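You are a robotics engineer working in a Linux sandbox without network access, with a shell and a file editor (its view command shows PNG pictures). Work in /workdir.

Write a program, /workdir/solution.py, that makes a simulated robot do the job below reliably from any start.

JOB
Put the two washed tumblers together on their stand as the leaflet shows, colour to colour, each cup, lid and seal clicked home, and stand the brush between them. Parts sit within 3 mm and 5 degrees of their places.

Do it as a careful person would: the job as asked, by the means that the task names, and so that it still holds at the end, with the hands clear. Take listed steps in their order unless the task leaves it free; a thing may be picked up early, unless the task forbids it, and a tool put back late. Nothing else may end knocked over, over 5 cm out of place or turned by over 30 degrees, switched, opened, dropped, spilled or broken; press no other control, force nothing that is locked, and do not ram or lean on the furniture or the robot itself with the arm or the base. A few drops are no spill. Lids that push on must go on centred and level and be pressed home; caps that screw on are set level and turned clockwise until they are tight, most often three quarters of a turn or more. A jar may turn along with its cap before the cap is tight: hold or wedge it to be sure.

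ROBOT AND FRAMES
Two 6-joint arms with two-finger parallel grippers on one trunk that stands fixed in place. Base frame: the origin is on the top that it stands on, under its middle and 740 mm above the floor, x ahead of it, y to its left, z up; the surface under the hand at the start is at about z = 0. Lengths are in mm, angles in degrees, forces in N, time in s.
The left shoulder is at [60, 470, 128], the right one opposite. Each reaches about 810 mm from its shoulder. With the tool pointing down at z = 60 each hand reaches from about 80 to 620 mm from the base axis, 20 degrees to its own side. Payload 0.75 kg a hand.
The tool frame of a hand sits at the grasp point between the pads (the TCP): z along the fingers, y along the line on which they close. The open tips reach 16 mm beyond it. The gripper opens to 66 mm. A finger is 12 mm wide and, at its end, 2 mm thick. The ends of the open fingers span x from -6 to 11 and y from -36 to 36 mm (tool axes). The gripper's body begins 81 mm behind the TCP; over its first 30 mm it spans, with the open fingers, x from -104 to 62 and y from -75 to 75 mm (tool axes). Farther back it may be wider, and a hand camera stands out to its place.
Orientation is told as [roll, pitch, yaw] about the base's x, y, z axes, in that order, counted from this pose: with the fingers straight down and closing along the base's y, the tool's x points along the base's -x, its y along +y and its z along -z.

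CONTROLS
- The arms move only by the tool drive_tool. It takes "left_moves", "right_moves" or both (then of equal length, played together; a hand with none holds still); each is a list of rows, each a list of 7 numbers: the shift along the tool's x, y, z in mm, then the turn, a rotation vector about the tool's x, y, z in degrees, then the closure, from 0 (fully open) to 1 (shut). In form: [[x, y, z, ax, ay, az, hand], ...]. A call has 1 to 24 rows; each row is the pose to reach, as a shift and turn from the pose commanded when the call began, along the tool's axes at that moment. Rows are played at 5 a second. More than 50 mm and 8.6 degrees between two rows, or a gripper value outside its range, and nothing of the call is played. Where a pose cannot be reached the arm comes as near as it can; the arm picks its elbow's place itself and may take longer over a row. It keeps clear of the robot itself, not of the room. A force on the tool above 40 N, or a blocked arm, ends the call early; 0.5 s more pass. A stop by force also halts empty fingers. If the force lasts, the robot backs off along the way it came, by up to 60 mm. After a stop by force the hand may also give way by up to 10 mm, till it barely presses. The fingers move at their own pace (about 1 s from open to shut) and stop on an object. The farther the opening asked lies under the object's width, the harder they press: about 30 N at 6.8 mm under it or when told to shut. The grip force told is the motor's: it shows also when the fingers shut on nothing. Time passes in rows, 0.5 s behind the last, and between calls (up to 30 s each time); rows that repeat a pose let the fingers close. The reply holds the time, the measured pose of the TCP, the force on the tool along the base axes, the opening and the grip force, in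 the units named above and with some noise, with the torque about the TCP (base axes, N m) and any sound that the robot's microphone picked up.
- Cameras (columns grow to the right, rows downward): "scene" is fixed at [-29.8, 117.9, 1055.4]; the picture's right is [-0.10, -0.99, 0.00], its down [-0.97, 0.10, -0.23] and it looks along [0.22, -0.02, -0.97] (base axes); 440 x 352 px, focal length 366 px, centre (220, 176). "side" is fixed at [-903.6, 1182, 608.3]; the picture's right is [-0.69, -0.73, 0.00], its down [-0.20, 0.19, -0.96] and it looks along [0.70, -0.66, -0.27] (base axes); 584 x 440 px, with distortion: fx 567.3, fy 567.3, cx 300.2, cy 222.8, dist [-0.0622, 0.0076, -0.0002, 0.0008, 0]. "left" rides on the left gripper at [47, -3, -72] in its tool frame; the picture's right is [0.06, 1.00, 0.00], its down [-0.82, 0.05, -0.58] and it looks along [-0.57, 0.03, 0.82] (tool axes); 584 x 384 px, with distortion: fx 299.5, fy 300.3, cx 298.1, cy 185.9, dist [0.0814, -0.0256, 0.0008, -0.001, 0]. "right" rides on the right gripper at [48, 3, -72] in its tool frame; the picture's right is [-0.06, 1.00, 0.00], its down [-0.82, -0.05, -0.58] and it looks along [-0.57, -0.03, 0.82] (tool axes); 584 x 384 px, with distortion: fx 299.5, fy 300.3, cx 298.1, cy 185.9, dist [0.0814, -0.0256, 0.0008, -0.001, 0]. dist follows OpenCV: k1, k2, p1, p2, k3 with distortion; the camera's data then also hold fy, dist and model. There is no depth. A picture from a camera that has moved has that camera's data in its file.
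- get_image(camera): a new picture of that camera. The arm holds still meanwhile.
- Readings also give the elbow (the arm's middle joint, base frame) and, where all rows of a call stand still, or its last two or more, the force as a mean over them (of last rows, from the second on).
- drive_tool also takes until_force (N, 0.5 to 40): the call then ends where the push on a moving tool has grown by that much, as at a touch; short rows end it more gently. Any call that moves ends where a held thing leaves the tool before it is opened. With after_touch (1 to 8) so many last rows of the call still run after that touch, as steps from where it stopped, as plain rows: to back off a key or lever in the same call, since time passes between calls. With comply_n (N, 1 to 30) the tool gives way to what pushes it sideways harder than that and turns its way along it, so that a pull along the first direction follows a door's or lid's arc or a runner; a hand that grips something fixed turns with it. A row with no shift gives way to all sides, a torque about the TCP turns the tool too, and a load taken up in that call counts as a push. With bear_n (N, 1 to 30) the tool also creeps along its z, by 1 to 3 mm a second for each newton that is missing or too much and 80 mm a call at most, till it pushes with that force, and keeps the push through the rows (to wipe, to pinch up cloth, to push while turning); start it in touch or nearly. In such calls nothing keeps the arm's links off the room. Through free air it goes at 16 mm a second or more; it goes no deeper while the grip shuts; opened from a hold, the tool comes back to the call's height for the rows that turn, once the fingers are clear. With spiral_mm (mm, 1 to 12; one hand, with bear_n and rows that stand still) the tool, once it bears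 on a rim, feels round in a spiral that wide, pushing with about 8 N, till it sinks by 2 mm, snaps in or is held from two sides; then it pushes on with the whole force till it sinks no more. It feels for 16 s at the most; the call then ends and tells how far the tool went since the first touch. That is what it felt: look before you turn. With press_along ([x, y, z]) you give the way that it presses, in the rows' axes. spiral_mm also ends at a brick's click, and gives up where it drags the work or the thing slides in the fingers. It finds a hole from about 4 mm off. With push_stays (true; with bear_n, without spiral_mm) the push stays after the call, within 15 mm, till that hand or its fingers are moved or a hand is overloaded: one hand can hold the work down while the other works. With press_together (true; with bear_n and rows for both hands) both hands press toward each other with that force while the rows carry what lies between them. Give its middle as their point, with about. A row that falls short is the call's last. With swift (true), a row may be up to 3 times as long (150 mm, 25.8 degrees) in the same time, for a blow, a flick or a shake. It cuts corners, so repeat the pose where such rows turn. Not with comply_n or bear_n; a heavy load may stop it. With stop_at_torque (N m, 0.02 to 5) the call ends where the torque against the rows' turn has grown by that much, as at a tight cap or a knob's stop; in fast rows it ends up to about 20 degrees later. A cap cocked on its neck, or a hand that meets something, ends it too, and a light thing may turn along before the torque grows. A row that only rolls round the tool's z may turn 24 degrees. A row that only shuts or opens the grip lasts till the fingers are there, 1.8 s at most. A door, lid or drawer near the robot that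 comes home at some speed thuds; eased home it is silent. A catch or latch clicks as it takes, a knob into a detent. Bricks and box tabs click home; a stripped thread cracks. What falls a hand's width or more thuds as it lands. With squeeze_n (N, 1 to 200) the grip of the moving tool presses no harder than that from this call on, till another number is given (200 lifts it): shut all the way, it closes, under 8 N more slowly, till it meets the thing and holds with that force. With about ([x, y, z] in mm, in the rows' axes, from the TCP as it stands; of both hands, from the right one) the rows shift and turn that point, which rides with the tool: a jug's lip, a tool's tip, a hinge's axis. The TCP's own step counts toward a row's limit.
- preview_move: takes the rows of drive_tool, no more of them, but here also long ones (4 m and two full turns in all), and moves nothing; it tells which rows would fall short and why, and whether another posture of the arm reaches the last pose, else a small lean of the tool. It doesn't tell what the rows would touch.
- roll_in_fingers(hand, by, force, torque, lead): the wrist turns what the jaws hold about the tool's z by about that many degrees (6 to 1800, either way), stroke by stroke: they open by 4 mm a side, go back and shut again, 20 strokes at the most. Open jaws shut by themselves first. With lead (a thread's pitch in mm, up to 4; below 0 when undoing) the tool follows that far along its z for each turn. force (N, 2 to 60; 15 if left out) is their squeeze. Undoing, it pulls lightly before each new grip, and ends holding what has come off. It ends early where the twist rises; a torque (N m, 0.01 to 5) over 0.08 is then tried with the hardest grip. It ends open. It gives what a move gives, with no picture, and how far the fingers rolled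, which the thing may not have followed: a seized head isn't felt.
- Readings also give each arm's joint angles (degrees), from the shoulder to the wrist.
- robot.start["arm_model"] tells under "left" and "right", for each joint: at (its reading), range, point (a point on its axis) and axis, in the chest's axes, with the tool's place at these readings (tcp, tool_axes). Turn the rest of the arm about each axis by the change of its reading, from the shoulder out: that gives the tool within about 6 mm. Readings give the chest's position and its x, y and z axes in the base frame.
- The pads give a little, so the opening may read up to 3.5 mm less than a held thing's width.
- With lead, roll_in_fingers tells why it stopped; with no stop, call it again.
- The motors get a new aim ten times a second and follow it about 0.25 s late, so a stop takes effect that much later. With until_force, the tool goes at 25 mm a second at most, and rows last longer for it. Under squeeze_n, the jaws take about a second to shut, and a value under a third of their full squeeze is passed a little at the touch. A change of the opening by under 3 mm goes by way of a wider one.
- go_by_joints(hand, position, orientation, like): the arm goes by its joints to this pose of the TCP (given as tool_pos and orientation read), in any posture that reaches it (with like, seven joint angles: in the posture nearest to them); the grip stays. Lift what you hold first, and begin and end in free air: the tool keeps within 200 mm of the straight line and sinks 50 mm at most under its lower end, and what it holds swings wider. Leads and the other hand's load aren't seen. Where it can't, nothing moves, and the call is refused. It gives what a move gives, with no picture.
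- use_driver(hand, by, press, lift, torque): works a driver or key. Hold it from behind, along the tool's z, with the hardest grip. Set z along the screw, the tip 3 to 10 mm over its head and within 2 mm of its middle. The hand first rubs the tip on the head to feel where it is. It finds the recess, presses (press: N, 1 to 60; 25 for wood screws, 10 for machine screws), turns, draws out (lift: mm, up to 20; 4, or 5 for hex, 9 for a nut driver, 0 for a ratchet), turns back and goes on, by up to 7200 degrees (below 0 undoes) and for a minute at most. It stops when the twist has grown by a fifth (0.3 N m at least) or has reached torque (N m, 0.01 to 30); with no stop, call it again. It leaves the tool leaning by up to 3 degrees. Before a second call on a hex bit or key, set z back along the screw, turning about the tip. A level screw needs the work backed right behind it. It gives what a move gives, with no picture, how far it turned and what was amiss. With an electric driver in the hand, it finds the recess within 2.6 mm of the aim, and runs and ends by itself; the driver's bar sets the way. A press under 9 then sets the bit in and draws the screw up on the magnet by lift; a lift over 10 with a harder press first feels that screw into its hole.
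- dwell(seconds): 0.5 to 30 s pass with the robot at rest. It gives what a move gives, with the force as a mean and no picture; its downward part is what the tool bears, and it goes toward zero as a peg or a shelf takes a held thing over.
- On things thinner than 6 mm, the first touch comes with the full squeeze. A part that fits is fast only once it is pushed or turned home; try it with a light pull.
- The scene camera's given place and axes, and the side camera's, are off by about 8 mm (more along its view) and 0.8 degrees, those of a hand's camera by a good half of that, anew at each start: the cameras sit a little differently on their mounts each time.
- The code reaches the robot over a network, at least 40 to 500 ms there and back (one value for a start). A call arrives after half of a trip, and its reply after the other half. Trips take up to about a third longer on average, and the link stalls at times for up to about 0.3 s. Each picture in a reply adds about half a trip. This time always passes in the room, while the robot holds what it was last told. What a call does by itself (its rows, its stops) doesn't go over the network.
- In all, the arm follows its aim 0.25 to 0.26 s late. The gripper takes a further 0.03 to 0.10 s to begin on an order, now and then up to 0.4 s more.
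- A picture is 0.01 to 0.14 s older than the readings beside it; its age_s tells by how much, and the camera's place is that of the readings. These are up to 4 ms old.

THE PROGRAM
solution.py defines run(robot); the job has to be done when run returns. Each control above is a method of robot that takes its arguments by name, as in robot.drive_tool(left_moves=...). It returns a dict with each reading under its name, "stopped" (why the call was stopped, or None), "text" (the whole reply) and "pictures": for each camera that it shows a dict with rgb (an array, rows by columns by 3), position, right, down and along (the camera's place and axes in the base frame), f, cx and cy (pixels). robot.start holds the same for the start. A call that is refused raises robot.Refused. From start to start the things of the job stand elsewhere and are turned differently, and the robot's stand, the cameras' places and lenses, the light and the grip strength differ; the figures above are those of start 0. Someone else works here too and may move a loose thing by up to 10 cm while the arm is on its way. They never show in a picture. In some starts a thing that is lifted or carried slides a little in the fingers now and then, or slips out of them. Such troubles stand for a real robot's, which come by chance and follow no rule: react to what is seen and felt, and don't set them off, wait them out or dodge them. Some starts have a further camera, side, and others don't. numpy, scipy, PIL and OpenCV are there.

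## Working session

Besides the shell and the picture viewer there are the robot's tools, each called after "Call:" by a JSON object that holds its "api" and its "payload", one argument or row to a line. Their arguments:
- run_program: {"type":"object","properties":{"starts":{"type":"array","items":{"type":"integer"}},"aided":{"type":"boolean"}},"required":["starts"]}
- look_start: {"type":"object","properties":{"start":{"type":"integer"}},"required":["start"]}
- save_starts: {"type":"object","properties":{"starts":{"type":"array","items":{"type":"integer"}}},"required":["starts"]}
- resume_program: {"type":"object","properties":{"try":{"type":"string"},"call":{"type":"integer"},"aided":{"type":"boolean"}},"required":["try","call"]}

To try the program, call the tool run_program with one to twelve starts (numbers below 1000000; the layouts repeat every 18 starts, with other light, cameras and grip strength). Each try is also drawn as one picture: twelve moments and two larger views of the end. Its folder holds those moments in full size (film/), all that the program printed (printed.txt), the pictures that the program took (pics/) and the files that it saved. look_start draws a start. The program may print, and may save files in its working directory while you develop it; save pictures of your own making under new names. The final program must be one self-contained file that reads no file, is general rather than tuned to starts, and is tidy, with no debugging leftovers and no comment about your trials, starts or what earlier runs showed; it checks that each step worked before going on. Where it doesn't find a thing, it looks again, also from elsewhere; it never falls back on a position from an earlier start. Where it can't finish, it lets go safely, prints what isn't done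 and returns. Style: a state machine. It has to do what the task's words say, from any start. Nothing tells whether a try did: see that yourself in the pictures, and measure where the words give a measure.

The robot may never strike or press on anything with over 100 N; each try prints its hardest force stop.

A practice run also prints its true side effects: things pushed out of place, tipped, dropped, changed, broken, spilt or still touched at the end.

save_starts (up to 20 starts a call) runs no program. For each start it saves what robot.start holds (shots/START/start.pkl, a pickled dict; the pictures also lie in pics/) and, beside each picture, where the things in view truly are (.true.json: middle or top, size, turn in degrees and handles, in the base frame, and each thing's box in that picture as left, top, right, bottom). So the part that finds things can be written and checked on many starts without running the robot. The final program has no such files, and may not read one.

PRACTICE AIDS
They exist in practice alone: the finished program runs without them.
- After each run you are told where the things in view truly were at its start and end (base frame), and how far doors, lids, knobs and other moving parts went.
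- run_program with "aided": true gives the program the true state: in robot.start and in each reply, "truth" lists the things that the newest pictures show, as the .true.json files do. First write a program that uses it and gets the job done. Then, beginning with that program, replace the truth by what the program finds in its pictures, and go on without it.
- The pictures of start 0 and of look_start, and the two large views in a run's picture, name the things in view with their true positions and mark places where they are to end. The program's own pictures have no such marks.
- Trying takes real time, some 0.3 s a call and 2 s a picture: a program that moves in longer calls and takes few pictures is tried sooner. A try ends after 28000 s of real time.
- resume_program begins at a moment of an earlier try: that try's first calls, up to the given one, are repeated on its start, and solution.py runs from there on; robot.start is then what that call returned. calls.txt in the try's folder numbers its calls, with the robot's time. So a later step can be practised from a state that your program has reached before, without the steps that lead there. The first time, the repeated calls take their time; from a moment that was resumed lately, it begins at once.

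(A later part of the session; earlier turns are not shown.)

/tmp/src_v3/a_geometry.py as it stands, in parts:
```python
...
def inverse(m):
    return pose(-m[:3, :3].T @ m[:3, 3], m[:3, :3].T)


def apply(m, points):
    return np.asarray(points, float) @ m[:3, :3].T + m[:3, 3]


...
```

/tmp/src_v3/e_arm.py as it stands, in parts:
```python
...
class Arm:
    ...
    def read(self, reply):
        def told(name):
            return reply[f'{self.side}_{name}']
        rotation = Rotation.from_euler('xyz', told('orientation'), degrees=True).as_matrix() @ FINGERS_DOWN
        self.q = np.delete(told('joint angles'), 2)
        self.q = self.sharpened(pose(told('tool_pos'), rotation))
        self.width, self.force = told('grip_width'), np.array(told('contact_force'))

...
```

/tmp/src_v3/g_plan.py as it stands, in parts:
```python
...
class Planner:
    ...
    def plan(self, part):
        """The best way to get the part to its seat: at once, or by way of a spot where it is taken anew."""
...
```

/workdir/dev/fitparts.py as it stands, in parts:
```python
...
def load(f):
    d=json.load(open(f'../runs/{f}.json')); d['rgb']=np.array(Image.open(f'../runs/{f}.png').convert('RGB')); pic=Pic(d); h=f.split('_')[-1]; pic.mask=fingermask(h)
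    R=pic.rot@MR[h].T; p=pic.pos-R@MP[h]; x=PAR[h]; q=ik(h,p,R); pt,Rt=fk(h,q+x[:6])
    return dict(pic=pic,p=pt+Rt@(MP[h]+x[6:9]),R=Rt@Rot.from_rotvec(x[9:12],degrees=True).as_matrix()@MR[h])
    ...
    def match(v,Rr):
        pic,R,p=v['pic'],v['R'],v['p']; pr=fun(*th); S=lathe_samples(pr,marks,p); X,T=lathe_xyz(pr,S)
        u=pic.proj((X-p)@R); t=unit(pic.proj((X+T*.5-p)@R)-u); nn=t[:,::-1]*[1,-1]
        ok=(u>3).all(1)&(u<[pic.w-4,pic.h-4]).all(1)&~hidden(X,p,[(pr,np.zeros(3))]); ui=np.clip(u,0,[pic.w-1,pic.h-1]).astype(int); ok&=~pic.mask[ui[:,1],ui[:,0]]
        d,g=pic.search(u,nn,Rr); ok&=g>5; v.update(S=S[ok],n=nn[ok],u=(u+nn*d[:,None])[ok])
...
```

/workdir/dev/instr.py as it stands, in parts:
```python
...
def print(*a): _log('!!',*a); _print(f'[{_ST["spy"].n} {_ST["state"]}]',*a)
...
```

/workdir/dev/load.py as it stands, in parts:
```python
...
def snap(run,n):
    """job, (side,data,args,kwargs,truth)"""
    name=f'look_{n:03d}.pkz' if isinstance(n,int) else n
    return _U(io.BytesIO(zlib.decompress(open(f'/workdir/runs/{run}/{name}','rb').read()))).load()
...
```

```bash
cd /workdir && cat dev/load.py && cat dev/xbase.py && cat > /tmp/tips.py <<'EOF'
exec(open('dev/load.py').read())
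import re
for s in (2,6,7,8,9,10,11,12,13,14,16,17):
    run=f'022_start{s}'; L=open(f'runs/{run}/log.txt').read().split('\n')
    for i,l in enumerate(L):
        m=re.match(r'  \[(\d+) t\d+\] insert (\w+) (lid)',l)
        if not m: continue
        n=int([re.match(r'    look (\d+)',x).group(1) for x in L[:i] if x.startswith('    look')][-1])
        job,extra=snap(run,n); p=job.part; arm=job.arm
        tips=apply(inverse(p.local),np.array([[-.65,28.7,13.8],[9.4,28.7,13.8],[-.65,-28.7,13.8],[9.4,-28.7,13.8]]))
        j=i+1
        while 'release' not in L[j]: j+=1
        print(s,m.group(2),arm.side,'lean',job.plan.lean,'tips z',tips[:,2].round(1),'x',p.local[0,3].round(1),L[j-1].split('F[')[1].split(']')[0],L[j-1].split(' w')[1][:4],L[j-1].split('rel')[1],'|',L[j].split('est')[1].split('true')[0])
EOF
OMP_NUM_THREADS=1 python3 /tmp/tips.py
```

```text
"""exec the src files in one namespace, plus debugging helpers"""
import glob,pickle,json,sys,time,os
for _f in sorted(glob.glob('/workdir/src/*.py')): exec(compile(open(_f).read(),_f,'exec'))
np.set_printoptions(precision=2,suppress=True,linewidth=170)
TRUTH={'stand':'tumbler stand','leaflet':'leaflet','brush':'straw brush'}
for c in COLOURS:
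    for k,n in dict(boot='silicone boot',cup='tumbler',lid='tumbler lid',seal='straw seal',straw='straw').items(): TRUTH[f'{c} {k}']=f'{c} {n}'
class Fake:
    def __init__(s,start): s.start=start
def overlay(scene,arm,data,fits,scale=1,label=''):
    im=cv2.resize(data['rgb'][::-1,::-1,::-1],None,fx=scale,fy=scale,interpolation=cv2.INTER_CUBIC).copy(); view=scene.view(arm); W=arm.lens.size-1
    cs,_=cv2.findContours(view.mask[::-1,::-1].copy(),cv2.RETR_LIST,cv2.CHAIN_APPROX_SIMPLE); cv2.drawContours(im,[(c*scale).astype(np.int32) for c in cs],-1,(90,90,0),1)
    for t in scene.things:
        if not t.known: continue
        pts,_,_,sh=view.edges(t,t.frame())
        if not len(pts): continue
        u=(W-arm.lens.project(apply(inverse(view.camera)@t.frame(),pts))+.5)*scale-.5; f=fits.get(t); col=(255,0,255) if f else (0,0,255) if t.missed else (0,255,255)
        for p in u: cv2.circle(im,tuple(np.round(p*16).astype(int).tolist()),8,col,-1,cv2.LINE_AA,4)
        cv2.putText(im,t.kind[:3]+(f' {f.edge*100:.0f}/{f.paint*100:.0f}/{f.shown*100:.0f}' if f else ''),tuple(np.clip(u.min(0)-[0,3],[0,10],None).astype(int).tolist()),0,.38,(0,255,0),1,cv2.LINE_AA)
    if scene.leaflet.frame is not None:
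        f=apply(inverse(view.camera),scene.leaflet.face()[[0,1,3,2]])
        for a,b in zip(f,np.roll(f,1,0)):
            P=np.linspace(a,b,40); P=P[P[:,2]>30]
            for p in (W-arm.lens.project(P))*scale: cv2.circle(im,tuple(np.clip(p,-99,9999).astype(int).tolist()),1,(255,255,0),-1)
    cv2.putText(im,label,(4,im.shape[0]-5),0,.45,(0,255,255),1,cv2.LINE_AA)
    return im
def sheet(ims,cols,out='/tmp/m.png'):
    ims=ims+[ims[0]*0]*(-len(ims)%cols); cv2.imwrite(out,np.vstack([np.hstack(ims[i:i+cols]) for i in range(0,len(ims),cols)]))
def errors(scene,truth):
    out={}
    for t in scene.things:
        if t.known and TRUTH[t.name] in truth:
            c=truth[TRUTH[t.name]]['centre']; m=apply(t.frame(),[96,0,133]) if t.kind=='leaflet' else t.middle()
            out[t.name+('?' if t.missed else '')]=np.round(m-c,1).tolist()
    if scene.leaflet.frame is not None and 'leaflet' in truth: out['leaflet']=np.round(apply(scene.leaflet.frame,[96,0,133])-truth['leaflet']['centre']).tolist()
    return out
def verbose():
    old=Fit.refine
    def f(s):
        old(s); print('     fit',s.thing.name,np.round(apply(s.result(),s.thing.shape.middle)),'yaw',round(bearing(s.result()[:3,2 if s.thing.kind in RODS else 0])),'e/p/shown %.2f %.2f %.2f'%(s.edge,s.paint,s.shown),'step',s.step); return s
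    Fit.refine=f
if os.environ.get('V'): verbose()
import zlib,io
class _U(pickle.Unpickler):
    def persistent_load(s,p): return globals()[p[1]] if p[0]=='cls' else None
def snap(run,n):
    """job, (side,data,args,kwargs,truth)"""
    name=f'look_{n:03d}.pkz' if isinstance(n,int) else n
    return _U(io.BytesIO(zlib.decompress(open(f'/workdir/runs/{run}/{name}','rb').read()))).load()
def reshape(job):
    sc=job.scene; sc.stand.shape=stand_shape(); sc.stand.fast=False
    for (k,c),t in sc.parts.items(): t.shape=part_shape(k,c); t.fast=getattr(t,"fast",False)
    for a in sc.arms.values(): a.fingers.shape=finger_shape(66.)
def zoom(fit,data,z=5,size=(400,400)):
    """crop round a fit: green found edges, red not found"""
    px,nr=fit.outline(); off,found=fit.picture.nearest_edges(px,nr,1.5); c=(px.min(0)+px.max(0))/2
    z=min(z,.9*min(np.array(size)/np.ptp(px,axis=0))); M=np.array([[-z,0,size[0]/2+z*c[0]],[0,-z,size[1]/2+z*c[1]]])
    im=cv2.warpAffine(data['rgb'][...,::-1].copy(),M,size,flags=cv2.INTER_CUBIC); im=(255*(im/255)**.7).astype(np.uint8); blur=np.hypot(.2,.12*fit.scale)
    for p,o,f in zip(px@M[:,:2].T+M[:,2],off,found): cv2.circle(im,tuple(np.round(p*16).astype(int).tolist()),20,(0,255,0) if f and abs(o)<.45+1.2*blur else (0,255,255) if f else (0,0,255),-1,cv2.LINE_AA,4)
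    cv2.putText(im,f'{fit.thing.name} e{fit.edge:.2f} p{fit.paint:.2f} s{fit.shown:.2f}',(3,12),0,.45,(255,255,255),1,cv2.LINE_AA)
    return im

class X:
    def __init__(s,robot,c,side=None):
        s.c=c; s.robot=robot; s.r=robot.start; s.side=side or ('left' if s.r['left_gripper_force']>10 else 'right'); s.g=1. if s.r[s.side+'_gripper_force']>10 else 1-s.r[s.side+'_grip_width']/66
    def R(s): return Rotation.from_euler('xyz',s.r[s.side+'_orientation'],degrees=True).as_matrix()@FINGERS_DOWN
    def F(s): return s.r[s.side+'_contact_force'][2]
    def mv(s,d,rot=(0,0,0),n=1,tag='',g=None,quiet=False,**k):
        if g is not None: s.g=g
        v=s.R().T@np.array(d,float); w=s.R().T@np.array(rot,float); side=s.side
        r=s.r=s.robot.drive_tool(**{side+'_moves':[[*(v*i/n).tolist(),*(w*i/n).tolist(),float(np.clip(s.g,0,1))] for i in range(1,n+1)]},**k)
        tr=' '.join(f"{t['name'].split()[-1][:3]}({t['centre'][0]:.0f},{t['centre'][1]:.0f},{t['centre'][2]:.0f})t{t['tilt']}" for t in r.get('truth',[]) if t['name'].startswith(s.c) and t['centre'][2]>22)
        if not quiet or r.get('heard'): print(tag,*np.round(d,1),*([] if not any(rot) else rot),'|',*r[side+'_tool_pos'],'| F',*r[side+'_contact_force'],'| T',*r[side+'_ft_torque'][:2],'w',r[side+'_grip_width'],r['stopped'] or '',tr,str(r.get('heard','')).upper())
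        return str(r.get('heard',''))
2 teal left lean 10 tips z [12.9 11.1 12.8 11.1] x 6.2 -0.3, 0.1, 10.2 57.8  [0, 0, 0]  SNAP, POP |  [-1.33  0.8  -0.38] axis [ 0.27 -0.33] 
2 orange right lean 0 tips z [11.1 11.1 11.  10.9] x 4.1 -0.2, -0.2, 13.3 57.8  [0, 0, 0]  SNAP, POP |  [ 0.84  0.48 -0.59] axis [-0.31 -0.19] 
6 teal left lean 28 tips z [17.6 13.2 17.8 13.4] x 11.3 1.4, -3.2, 13.2 57.2  [0, 0, 0]  SNAP, POP |  [-0.44  1.07 -0.56] axis [-0.73  0.49] 
6 orange right lean 0 tips z [10.3 10.3 10.6 10.7] x 2.0 -0.1, 0.4, 16.3 57.2  [0, -1, 1]   |  [-0.62 -0.18  1.43] axis [-0.64 -1.12] 
7 teal right lean 10 tips z [10.2  8.6 10.6  8.9] x 5.9 -0.8, 0.1, 24.2 57.0  [0, 0, 2]   |  [0.39 0.45 2.75] axis [-0.47 -0.69] 
7 orange right lean 10 tips z [11.3  9.5 11.6  9.9] x 5.4 -1.7, -2.5, 17.2 57.6  [0, 0, -1]  SNAP |  [ 0.44  1.24 -0.33] axis [-0.86 -0.71] 
8 teal right lean 28 tips z [12.9  8.2 12.7  8.1] x 9.8 1.4, 0.7, 14.6 57.0  [0, 0, -1]  SNAP |  [0.05 0.15 0.24] axis [-0.3   0.08] 
8 orange right lean 10 tips z [12.7 10.9 12.9 11.1] x 6.5 -0.8, -1.0, 10.2 57.8  [0, 1, 0]  SNAP, POP |  [ 0.69  1.27 -0.07] axis [-0.35 -0.14] 
9 teal left lean 10 tips z [12.  10.2 11.9 10.1] x 6.0 -0.5, 0.4, 8.2 57.5  [0, 1, 0]  SNAP, POP |  [-0.46  0.56  0.16] axis [-0.57  0.65] 
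9 orange right lean 0 tips z [9.8 9.7 9.7 9.6] x 2.5 -0.1, -0.8, 25.7 57.0  [-1, 0, 1]   |  [0.46 0.95 1.74] axis [-0.29 -0.44] 
10 teal right lean 20 tips z [9.5 6.1 9.6 6.2] x 5.4 -0.9, -1.1, 13.4 57.5  [0, 1, 0]  SNAP, POP |  [0.62 1.16 0.15] axis [-0.29 -0.44] 
10 orange right lean 10 tips z [12.2 10.5 12.4 10.7] x 5.6 -1.0, 0.3, 13.2 57.7  [0, 0, 0]  SNAP, POP |  [0.18 1.21 0.13] axis [-0.15 -0.4 ] 
11 teal right lean 20 tips z [13.8 10.4 14.  10.5] x 9.4 -2.1, -1.5, 12.2 57.8  [1, 1, 0]  SNAP, POP |  [ 0.81  0.75 -0.35] axis [-0.25 -0.06] 
11 orange right lean 20 tips z [13.2  9.8 13.2  9.8] x 8.5 1.3, 3.0, 12.5 57.6  [0, 0, -1]  SNAP |  [-0.26 -0.53  0.14] axis [-0.23 -0.08] 
12 teal right lean 10 tips z [11.1  9.4 10.9  9.2] x 4.9 0.3, -0.6, 10.1 57.7  [0, 0, 0]  SNAP, POP |  [ 1.18  0.11 -0.06] axis [-0.1  -0.88] 
12 orange right lean 10 tips z [11.7 10.  12.1 10.4] x 5.8 -0.7, -0.3, 12.2 57.7  [0, 0, 0]  SNAP, POP |  [0.66 1.12 0.03] axis [-0.22 -0.01] 
13 teal left lean 10 tips z [12.5 10.8 12.7 11. ] x 6.1 -0.4, -0.4, 8.7 57.8  [-1, 1, -1]  SNAP, POP |  [-0.96  2.73  0.62] axis [-0.05 -0.25] 
13 orange right lean 0 tips z [11.2 11.1 10.5 10.5] x 3.6 -0.2, 0.2, 8.2 57.8  [0, 0, -1]  SNAP |  [ 0.24  0.47 -0.02] axis [-0.29 -0.07] 
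14 teal right lean 35 tips z [15.1  9.3 15.   9.2] x 11.1 2.6, 1.2, 14.6 57.5  [0, 0, -1]  SNAP |  [-0.56  0.39  0.67] axis [-0.28 -0.05] 
14 orange right lean 20 tips z [13.8 10.4 13.4 10. ] x 9.1 1.3, 1.1, 13.1 58.0  [0, -1, 0]  SNAP |  [-0.55 -0.71  0.34] axis [-0.41 -0.34] 
16 teal left lean 10 tips z [12.6 10.9 13.  11.3] x 6.0 0.0, 0.5, 9.5 58.0  [0, 1, 0]  SNAP, POP |  [-0.08  1.36 -0.5 ] axis [-0.15  0.26] 
16 orange right lean 10 tips z [12.  10.1 12.5 10.6] x 6.4 -0.6, -1.0, 10.9 57.4  [0, 0, -1]  SNAP |  [0.15 0.99 0.52] axis [-0.28 -0.68] 
17 teal left lean 0 tips z [10.  10.1 10.4 10.4] x 3.0 1.8, -4.2, 17.6 57.1  [0, 1, 0]   |  [-0.64 -0.18  2.01] axis [-0.28  0.3 ] 
17 orange right lean 10 tips z [10.9  9.2 10.4  8.8] x 5.6 1.3, 3.2, 8.7 57.7  [0, -1, 0]  SNAP, POP |  [-0.32 -0.93 -0.05] axis [-0.61 -0.94] 
```

```bash
cd /workdir && awk '/aim orange cup/{f=1} /release orange cup/{f=0} f' runs/022_start7/log.txt | cut -c1-190 | head -60
```

```text
  [127 t183] aim orange cup 
    look 33 right 0.2s sta:73[1,-1,5] oboo:63[1,-1,0] ocup:75[0,-3,0] tlid:73[1,0,0] osea:62[1,-1,-1]
    look 34 left 0.2s ocup:82[1,-1,-1] osea:71[1,-1,-1]
      #130 t185 l z135.6 F[-1.1, 3.0, -0.6] w57.3 true [289, -170, 94] t2 rel [-1, 3, 24]  
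    look 35 right 0.3s sta:73[1,0,5] ocup:73[0,-2,0] tlid:81[1,0,0] osea:64[1,-1,-1]
    look 36 left 0.2s ocup:81[1,-2,-1] osea:79[1,-1,-1]
      #133 t187 l z135.2 F[1.8, -5.6, -1.3] w57.3 true [290, -171, 94] t2 rel [0, 2, 25]  
      #134 t188 l z159.3 F[0.5, 0.5, -2.7] w57.3 true [291, -174, 118] t1 rel [1, -1, 49]  
      #135 t189 l z136.3 F[2.3, -8.4, -0.7] w57.3 true [291, -171, 95] t2 rel [1, 2, 26]  
      #136 t190 l z142.1 F[-2.6, 5.7, -1.8] w57.3 true [291, -173, 100] t2 rel [1, 0, 31]  
      #137 t192 l z140.3 F[2.5, -4.6, -1.4] w57.3 true [290, -172, 99] t2 rel [0, 1, 30]  
  [137 t192] insert orange cup est [-0.21 -0.41 29.83] axis [ 0.04 -0.33] true [0, 1, 30]
      #138 t192 l z135.1 F[2.2, -7.1, -0.8] w57.3 true [290, -171, 94] t3 rel [0, 2, 25]  
      #139 t193 l z134.9 F[2.3, -7.3, 1.5] w57.3 true [290, -171, 93] t3 rel [0, 2, 24]  
      #140 t194 l z134.9 F[-0.1, 0.7, 1.2] w57.3 true [290, -170, 93] t3 rel [0, 2, 22]  
      #141 t195 l z134.8 F[-0.2, -0.5, 1.6] w57.3 true [289, -169, 93] t4 rel [-1, 2, 21]  
!! insert (orange cup): it does not go in
  [141 t195] recover orange cup 
  [141 t195] withdraw orange cup 
  [142 t196] carry orange cup 
  [143 t197] aim orange cup 
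    look 37 right 0.3s sta:73[1,0,5] oboo:61[0,-2,0] ocup:75[-1,-2,0] tlid:77[1,0,0] osea:72[1,-1,-1]
    look 38 left 0.2s ocup:82[1,-2,0] osea:68[1,-1,-1]
      #146 t199 l z144.6 F[3.0, -7.1, -1.2] w57.3 true [291, -171, 103] t1 rel [1, 1, 34]  
    look 39 right 0.2s sta:73[1,0,5] oboo:55[0,-1,0] ocup:79[1,-1,0] tlid:77[1,0,-1] osea:70[1,-1,-1]
    look 40 left 0.2s ocup:82[1,-2,-1] osea:92[1,-1,-1]
      #149 t201 l z140.0 F[2.7, -8.1, -0.9] w57.3 true [290, -170, 98] t1 rel [0, 2, 29]  
      #150 t202 l z140.8 F[2.4, -6.0, -0.7] w57.3 true [290, -172, 100] t0 rel [0, 0, 31]  
  [150 t202] insert orange cup est [ 0.23 -0.02 30.72] axis [-0.01  0.31] true [0, 0, 31]
      #151 t203 l z133.4 F[2.2, -6.9, -1.5] w57.3 true [291, -172, 92] t0 rel [1, 0, 23]  
      #152 t204 l z125.5 F[2.2, -5.8, -0.9] w57.3 true [291, -172, 84] t0 rel [1, 0, 15]  
      #153 t205 l z111.2 F[-1.6, 5.2, -0.5] w57.3 true [290, -172, 70] t1 rel [0, 0, 1]  
      #154 t206 l z110.6 F[0.6, -1.6, 7.1] w57.3 true [291, -174, 69] t2 rel [1, -2, -1]  SNAP
```

```bash
cd /workdir && awk '/approach orange straw/{f=1} /release orange straw/{f=0} f' runs/022_start10/log.txt | sed -E 's/(sta|tboo|oboo|tcup|ocup|tlid|tsea|bru|tstr):[0-9]+\[[^]]*\] ?//g' | cut -c1-150 | head -130
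```

```text
  [327 t444] approach orange straw right lean 90 cost 9 spot None
    look 89 right 0.2s ostr:90[7,0,0] 
  [330 t452] grasp orange straw 
      #331 t454 r z46.2 F[-0.1, -0.3, 0.8] w27.6 true [356, -403, 18] t90  
      #332 t455 r z28.9 F[-0.1, -0.7, 1.4] w27.6 true [356, -403, 18] t90  
      #333 t457 r z28.6 F[1.2, -0.3, 3.6] w6.5 true [356, -403, 18] t90  
  [333 t457] lift orange straw pad off [ 0.6  -0.16 -0.29]
      #334 t458 r z61.6 F[0.8, 0.0, -2.7] w6.5 true [354, -403, 51] t90  
  [334 t458] carry orange straw 
  [337 t471] aim orange straw 
    look 90 left 0.2s olid:100[6,1,0] osea:86[6,1,0] ostr:75[9,-2,2] 
    look 91 right 0.1s 
      #340 t473 r z317.4 F[-0.5, -0.7, -0.1] w6.5 true [356, -79, 237] t3 rel [-3, 4, 132]  
    look 92 left 0.2s olid:100[6,2,0] osea:97[6,2,0] ostr:78[9,-2,1] 
    look 93 right 0.1s 
      #343 t475 r z312.1 F[-0.1, 0.7, 1.5] w6.5 true [356, -80, 231] t3 rel [-3, 3, 126]  
  [343 t475] insert orange straw est [  0.14  -0.13 127.95] axis [-0.27  0.1 ] true [-3, 3, 126]
      #344 t476 r z311.2 F[0.4, -1.4, 4.1] w6.5 true [355, -79, 230] t3 rel [-4, 2, 125]  
      #345 t476 r z311.1 F[-0.6, -2.1, 6.6] w6.5 true [356, -80, 230] t3 rel [-3, 2, 125]  
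      #346 t477 r z311.0 F[0.9, -1.0, 9.7] w6.5 true [356, -80, 230] t3 rel [-3, 3, 125]  
!! insert (orange straw): it does not go in
  [346 t477] recover orange straw 
  [346 t477] withdraw orange straw 
  [347 t478] carry orange straw 
  [348 t480] aim orange straw 
    look 94 left 0.3s olid:100[6,2,0] osea:86[6,2,0] ostr:80[9,-1,2] 
    look 95 right 0.2s 
      #351 t482 r z318.8 F[0.0, -0.2, 0.5] w6.5 true [356, -80, 238] t2 rel [-3, 3, 133]  
    look 96 left 0.3s olid:100[6,2,0] osea:87[6,2,0] ostr:83[9,-1,2] 
    look 97 right 0.1s 
      #354 t484 r z314.3 F[-0.1, -1.1, -0.1] w6.5 true [356, -80, 234] t3 rel [-3, 3, 129]  
      #355 t484 r z311.4 F[-0.4, 0.1, 0.1] w6.5 true [356, -80, 230] t2 rel [-3, 3, 125]  
  [355 t484] insert orange straw est [ -0.47  -0.16 127.23] axis [ 0.18 -0.09] true [-3, 3, 125]
      #356 t486 r z311.0 F[0.9, -0.2, 4.0] w6.5 true [357, -80, 230] t3 rel [-2, 2, 125]  
      #357 t486 r z310.9 F[-0.1, 0.0, 7.6] w6.5 true [357, -80, 230] t3 rel [-2, 2, 125]  
      #358 t487 r z310.8 F[-0.1, -1.2, 8.6] w6.5 true [357, -80, 230] t3 rel [-2, 2, 125]  
!! insert (orange straw): it does not go in
  [358 t487] recover orange straw 
  [358 t487] withdraw orange straw 
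  [359 t489] carry orange straw 
  [360 t490] aim orange straw 
    look 98 left 0.3s olid:96[6,2,0] osea:89[6,2,0] ostr:81[9,-1,2] 
    look 99 right 0.1s 
      #363 t492 r z319.3 F[0.0, 0.0, 0.0] w6.5 true [355, -80, 239] t3 rel [-4, 3, 134]  
    look 100 left 0.3s olid:100[6,2,0] osea:87[6,2,0] ostr:89[9,-1,2] 
    look 101 right 0.1s 
      #366 t494 r z313.0 F[0.0, -0.4, 0.4] w6.5 true [355, -80, 232] t3 rel [-4, 3, 127]  
      #367 t494 r z311.0 F[-0.8, -0.3, 2.1] w6.5 true [356, -79, 230] t3 rel [-3, 4, 125]  
      #368 t495 r z311.1 F[-0.6, -0.9, 0.4] w6.5 true [356, -79, 230] t3 rel [-3, 4, 125]  
      #369 t496 r z311.1 F[-1.6, -1.1, 1.1] w6.5 true [356, -79, 230] t3 rel [-3, 4, 125]  
  [369 t496] insert orange straw est [ -0.66  -0.12 127.24] axis [0.46 0.07] true [-3, 4, 125]
      #370 t497 r z311.0 F[0.6, -0.6, 3.1] w6.5 true [356, -79, 230] t3 rel [-3, 3, 125]  
      #371 t498 r z310.9 F[-0.1, -0.8, 7.1] w6.5 true [357, -79, 230] t3 rel [-2, 3, 125]  
      #372 t499 r z310.8 F[1.1, -0.1, 9.9] w6.5 true [357, -79, 230] t3 rel [-2, 3, 125]  
!! insert (orange straw): it does not go in
  [372 t499] recover orange straw 
  [372 t499] withdraw orange straw 
  [373 t500] carry orange straw 
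  [374 t501] aim orange straw 
    look 102 left 0.3s olid:100[6,1,0] osea:86[6,1,0] ostr:91[8,-1,2] 
    look 103 right 0.1s 
      #377 t504 r z321.2 F[0.6, 0.5, 1.0] w6.5 true [357, -81, 241] t2 rel [-2, 1, 136]  
    look 104 left 0.3s olid:100[6,1,0] osea:91[6,1,0] ostr:79[8,0,1] 
    look 105 right 0.1s 
      #380 t505 r z315.2 F[0.2, 0.4, 0.3] w6.5 true [356, -81, 234] t1 rel [-3, 1, 129]  
      #381 t506 r z314.8 F[-1.2, 0.1, 0.6] w6.5 true [357, -81, 234] t1 rel [-2, 1, 129]  
      #382 t507 r z314.3 F[-0.2, 0.5, 1.5] w6.5 true [356, -81, 233] t1 rel [-3, 1, 128]  
  [382 t507] insert orange straw est [  0.66   0.07 130.01] axis [-0.92 -0.25] true [-3, 1, 128]
      #383 t508 r z311.4 F[-1.3, -1.5, 4.2] w6.5 true [356, -81, 230] t1 rel [-3, 1, 125]  
      #384 t509 r z311.3 F[-0.4, 0.4, 4.7] w6.5 true [356, -81, 230] t2 rel [-3, 1, 125]  
      #385 t510 r z311.0 F[1.0, -0.6, 8.5] w6.5 true [356, -81, 230] t2 rel [-3, 1, 125]  
      #386 t511 r z310.9 F[1.2, -0.5, 10.9] w6.5 true [356, -81, 230] t2 rel [-3, 1, 125]  
!! insert (orange straw): it does not go in
  [386 t511] recover orange straw 
  [386 t511] withdraw orange straw 
  [387 t512] carry orange straw 
  [388 t513] aim orange straw 
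    look 106 left 0.3s olid:98[6,1,0] osea:91[6,1,0] ostr:84[7,0,1] 
    look 107 right 0.1s 
      #391 t516 r z320.5 F[-0.1, -1.1, 0.7] w6.5 true [357, -82, 240] t0 rel [-2, 0, 135]  
    look 108 left 0.3s olid:100[6,1,0] osea:90[6,1,0] ostr:87[7,1,0] 
    look 109 right 0.1s 
      #394 t517 r z314.2 F[-0.2, -0.4, 0.0] w6.5 true [358, -82, 233] t0 rel [-1, 0, 128]  
  [394 t517] insert orange straw est [ -0.2   -0.03 128.71] axis [0.01 0.13] true [-1, 0, 128]
      #395 t518 r z309.9 F[-0.6, 0.0, 1.6] w6.5 true [359, -82, 229] t1 rel [0, 0, 124]  
      #396 t519 r z306.1 F[-0.1, 0.8, 1.2] w6.5 true [359, -82, 225] t0 rel [0, 0, 120]  
      #397 t520 r z302.3 F[1.5, 0.8, 0.9] w6.5 true [358, -82, 221] t0 rel [-1, 0, 116]  
    look 110 left 0.3s olid:100[6,1,0] osea:96[6,1,0] ostr:91[6,1,1] 
      #399 t522 r z262.8 F[0.2, -0.8, 1.5] w6.5 true [360, -83, 181] t0 rel [1, -1, 76]  
      #400 t524 r z223.9 F[0.1, 0.1, 1.5] w6.5 true [359, -82, 141] t0 rel [0, 0, 36]  
      #401 t525 r z195.8 F[0.0, 0.5, 1.9] w6.5 true [358, -83, 112] t1 rel [-1, -1, 7]  
      #402 t526 r z190.8 F[-0.6, 0.4, 1.9] w6.5 true [358, -83, 107] t0 rel [-1, -1, 2]  
      #403 t527 r z189.4 F[-0.7, -0.9, 3.9] w6.5 true [359, -82, 106] t1 rel [0, 0, 1]  
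      #404 t528 r z189.3 F[0.3, 0.2, 6.8] w6.5 true [359, -82, 106] t0 rel [0, 0, 1]  
      #405 t529 r z189.2 F[0.8, -0.3, 8.9] w6.5 true [359, -82, 106] t0 rel [0, 0, 1]  
```

```bash
cd /workdir && awk '/approach brush/{f=1} /release brush/{f=0} f' runs/022_start12/log.txt | sed -E 's/(tboo|oboo|tcup|ocup|tlid|olid|osea|tsea|ostr|tstr):[0-9]+\[[^]]*\] ?//g' | cut -c1-150 | head -80; for s in 2 6 7 8 9 10 11 12 13 14 16 17; do echo -n "$s: "; grep -h "insert .*straw\|insert brush" runs/022_start$s/log.txt | grep -v '!!' | sed -E 's/.*insert (.).*true/\1/' | tr '\n' ' '; grep -h "approach .*straw\|approach brush" runs/022_start$s/log.txt | sed -E 's/.* (left|right) lean (\S+) .*/\1 \2/' | tr '\n' ' '; echo; done
```

```text
  [391 t542] approach brush right lean 80 cost 13 spot None
    look 89 right 0.2s bru:81[4,-2,1]
  [394 t550] grasp brush 
      #395 t552 r z45.9 F[-0.1, 0.4, 1.1] w27.7 true [319, -493, 19] t90  
      #396 t553 r z27.9 F[-0.2, -0.5, 1.2] w27.7 true [319, -493, 19] t90  
      #397 t554 r z27.2 F[1.1, 0.0, 3.1] w6.2 true [320, -494, 19] t90  
  [397 t554] lift brush pad off [ 0.59 -0.35 -0.07]
      #398 t556 r z61.7 F[0.2, -0.4, -1.7] w6.2 true [320, -492, 53] t90  
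  [398 t556] carry brush 
  [402 t573] aim brush 
    look 90 left 0.4s sta:62[4,-1,6] 
    look 91 right 0.1s 
!! aim (brush): it does not show in the fingers
  [404 t573] recover brush 
  [404 t573] withdraw brush 
  [405 t575] carry brush 
  [406 t576] aim brush 
    look 92 left 0.3s sta:68[4,-1,6] bru:83[3,-2,0]
    look 93 right 0.1s 
      #409 t579 r z226.6 F[-0.3, 6.2, 0.1] w6.2 true [294, -45, 152] t0 rel [-1, -2, 53]  
    look 94 left 0.3s sta:66[4,-1,6] bru:75[3,-2,0]
    look 95 right 0.1s 
      #412 t581 r z220.2 F[-0.7, -0.3, 1.0] w6.2 true [295, -44, 146] t0 rel [0, -1, 47]  
      #413 t582 r z228.6 F[0.4, 1.4, -1.2] w6.2 true [295, -42, 154] t0 rel [0, 1, 55]  
      #414 t584 r z223.0 F[0.4, -1.3, 0.7] w6.2 true [295, -41, 148] t0 rel [0, 2, 49]  
      #415 t585 r z221.9 F[0.1, 1.1, 0.9] w6.2 true [295, -42, 147] t0 rel [0, 1, 48]  
  [415 t585] insert brush est [-0.35 -0.25 48.37] axis [0.29 0.65] true [0, 1, 48]
      #416 t586 r z216.0 F[-0.7, -0.2, 0.7] w6.2 true [296, -42, 141] t1 rel [1, 1, 42]  
      #417 t587 r z209.5 F[-0.9, -1.5, 0.6] w6.2 true [296, -41, 135] t1 rel [1, 2, 36]  
    look 96 left 0.4s sta:66[4,-1,6] 
!! insert (brush): it has slid past its hole
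  [418 t587] recover brush 
  [418 t587] withdraw brush 
  [419 t589] carry brush 
  [420 t590] aim brush 
    look 97 left 0.3s sta:64[4,-1,6] bru:84[3,-1,0]
    look 98 right 0.1s 
      #423 t593 r z227.9 F[-0.4, 0.4, 1.5] w6.2 true [296, -43, 153] t0 rel [1, 0, 54]  
    look 99 left 0.4s sta:63[4,-1,6] bru:89[3,-1,1]
    look 100 right 0.1s 
      #426 t595 r z222.7 F[0.8, 3.3, 0.1] w6.2 true [296, -44, 148] t0 rel [1, -1, 49]  
      #427 t596 r z222.7 F[0.7, 4.0, -0.4] w6.2 true [296, -44, 148] t0 rel [1, -1, 49]  
      #428 t597 r z222.7 F[1.1, 3.5, -1.1] w6.2 true [296, -44, 148] t1 rel [1, -1, 49]  
      #429 t598 r z222.7 F[-0.4, 3.8, -0.5] w6.2 true [296, -44, 148] t1 rel [1, -1, 49]  
      #430 t598 r z220.7 F[0.1, 5.0, -0.3] w6.2 true [296, -44, 146] t0 rel [1, -1, 47]  
  [430 t598] insert brush est [ 0.67 -1.41 47.67] axis [-0.04  0.37] true [1, -1, 47]
      #431 t600 r z214.9 F[0.1, -0.5, 1.0] w6.2 true [296, -43, 140] t0 rel [1, 0, 41]  
      #432 t601 r z210.8 F[0.0, -0.1, 0.6] w6.2 true [296, -43, 136] t0 rel [1, 0, 37]  
    look 101 left 0.4s sta:69[4,-1,6] bru:78[3,-1,0]
      #434 t603 r z179.3 F[-0.1, -0.7, 0.4] w6.2 true [295, -44, 104] t0 rel [0, -1, 5]  
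      #435 t604 r z174.0 F[-0.9, 0.6, 4.1] w6.2 true [296, -43, 99] t0 rel [1, 0, 0]  
      #436 t605 r z173.8 F[-1.2, 1.9, 8.9] w6.2 true [296, -43, 99] t0 rel [1, 0, 0]  
      #437 t606 r z173.8 F[-0.8, 0.8, 8.8] w6.2 true [296, -43, 99] t0 rel [1, 0, 0]  
      #438 t607 r z173.7 F[-0.5, 2.3, 14.2] w6.2 true [296, -43, 99] t0 rel [1, 0, 0]  
2: t [0, 1, 129] o [0, 1, 130] b [0, 0, 48] right 70 right 70 right 70 
6: t [1, -2, 128] o [0, -1, 128] b [0, -2, 57] right 70 right 70 right 70 
7: t [1, -1, 129] o [0, 1, 129] b [0, -3, 47] right 70 right -90 right 55 
8: t [0, 0, 130] o [0, 0, 128] b [2, -2, 48] right 70 right 70 right 55 
9: t [0, 0, 132] o [-1, -1, 127] b [-2, -2, 47] right 70 right 70 right 55 
10: t [0, -1, 127] o [-3, 3, 126] o [-3, 3, 125] o [-3, 4, 125] o [-3, 1, 128] o [-1, 0, 128] b [1, -1, 50] right 80 right 90 right 55 
11: t [0, -1, 130] o [0, 1, 133] b [1, -3, 55] right 70 right 70 right 55 
12: t [0, -1, 126] o [0, 1, 128] b [0, 1, 48] b [1, -1, 47] right 70 right 80 right 80 
13: t [0, -1, 128] o [-1, 0, 127] b [1, -1, 46] right 70 right 70 right 55 
14: t [1, -2, 129] o [1, -2, 130] b [0, 0, 46] right 70 right 70 right 55 
16: t [0, -1, 129] o [0, 2, 126] b [0, 0, 49] right 70 right 55 right 55 
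17: t [0, -1, 125] o [-1, 1, 137] b [0, -1, 48] right 70 right 70 right 55 
```

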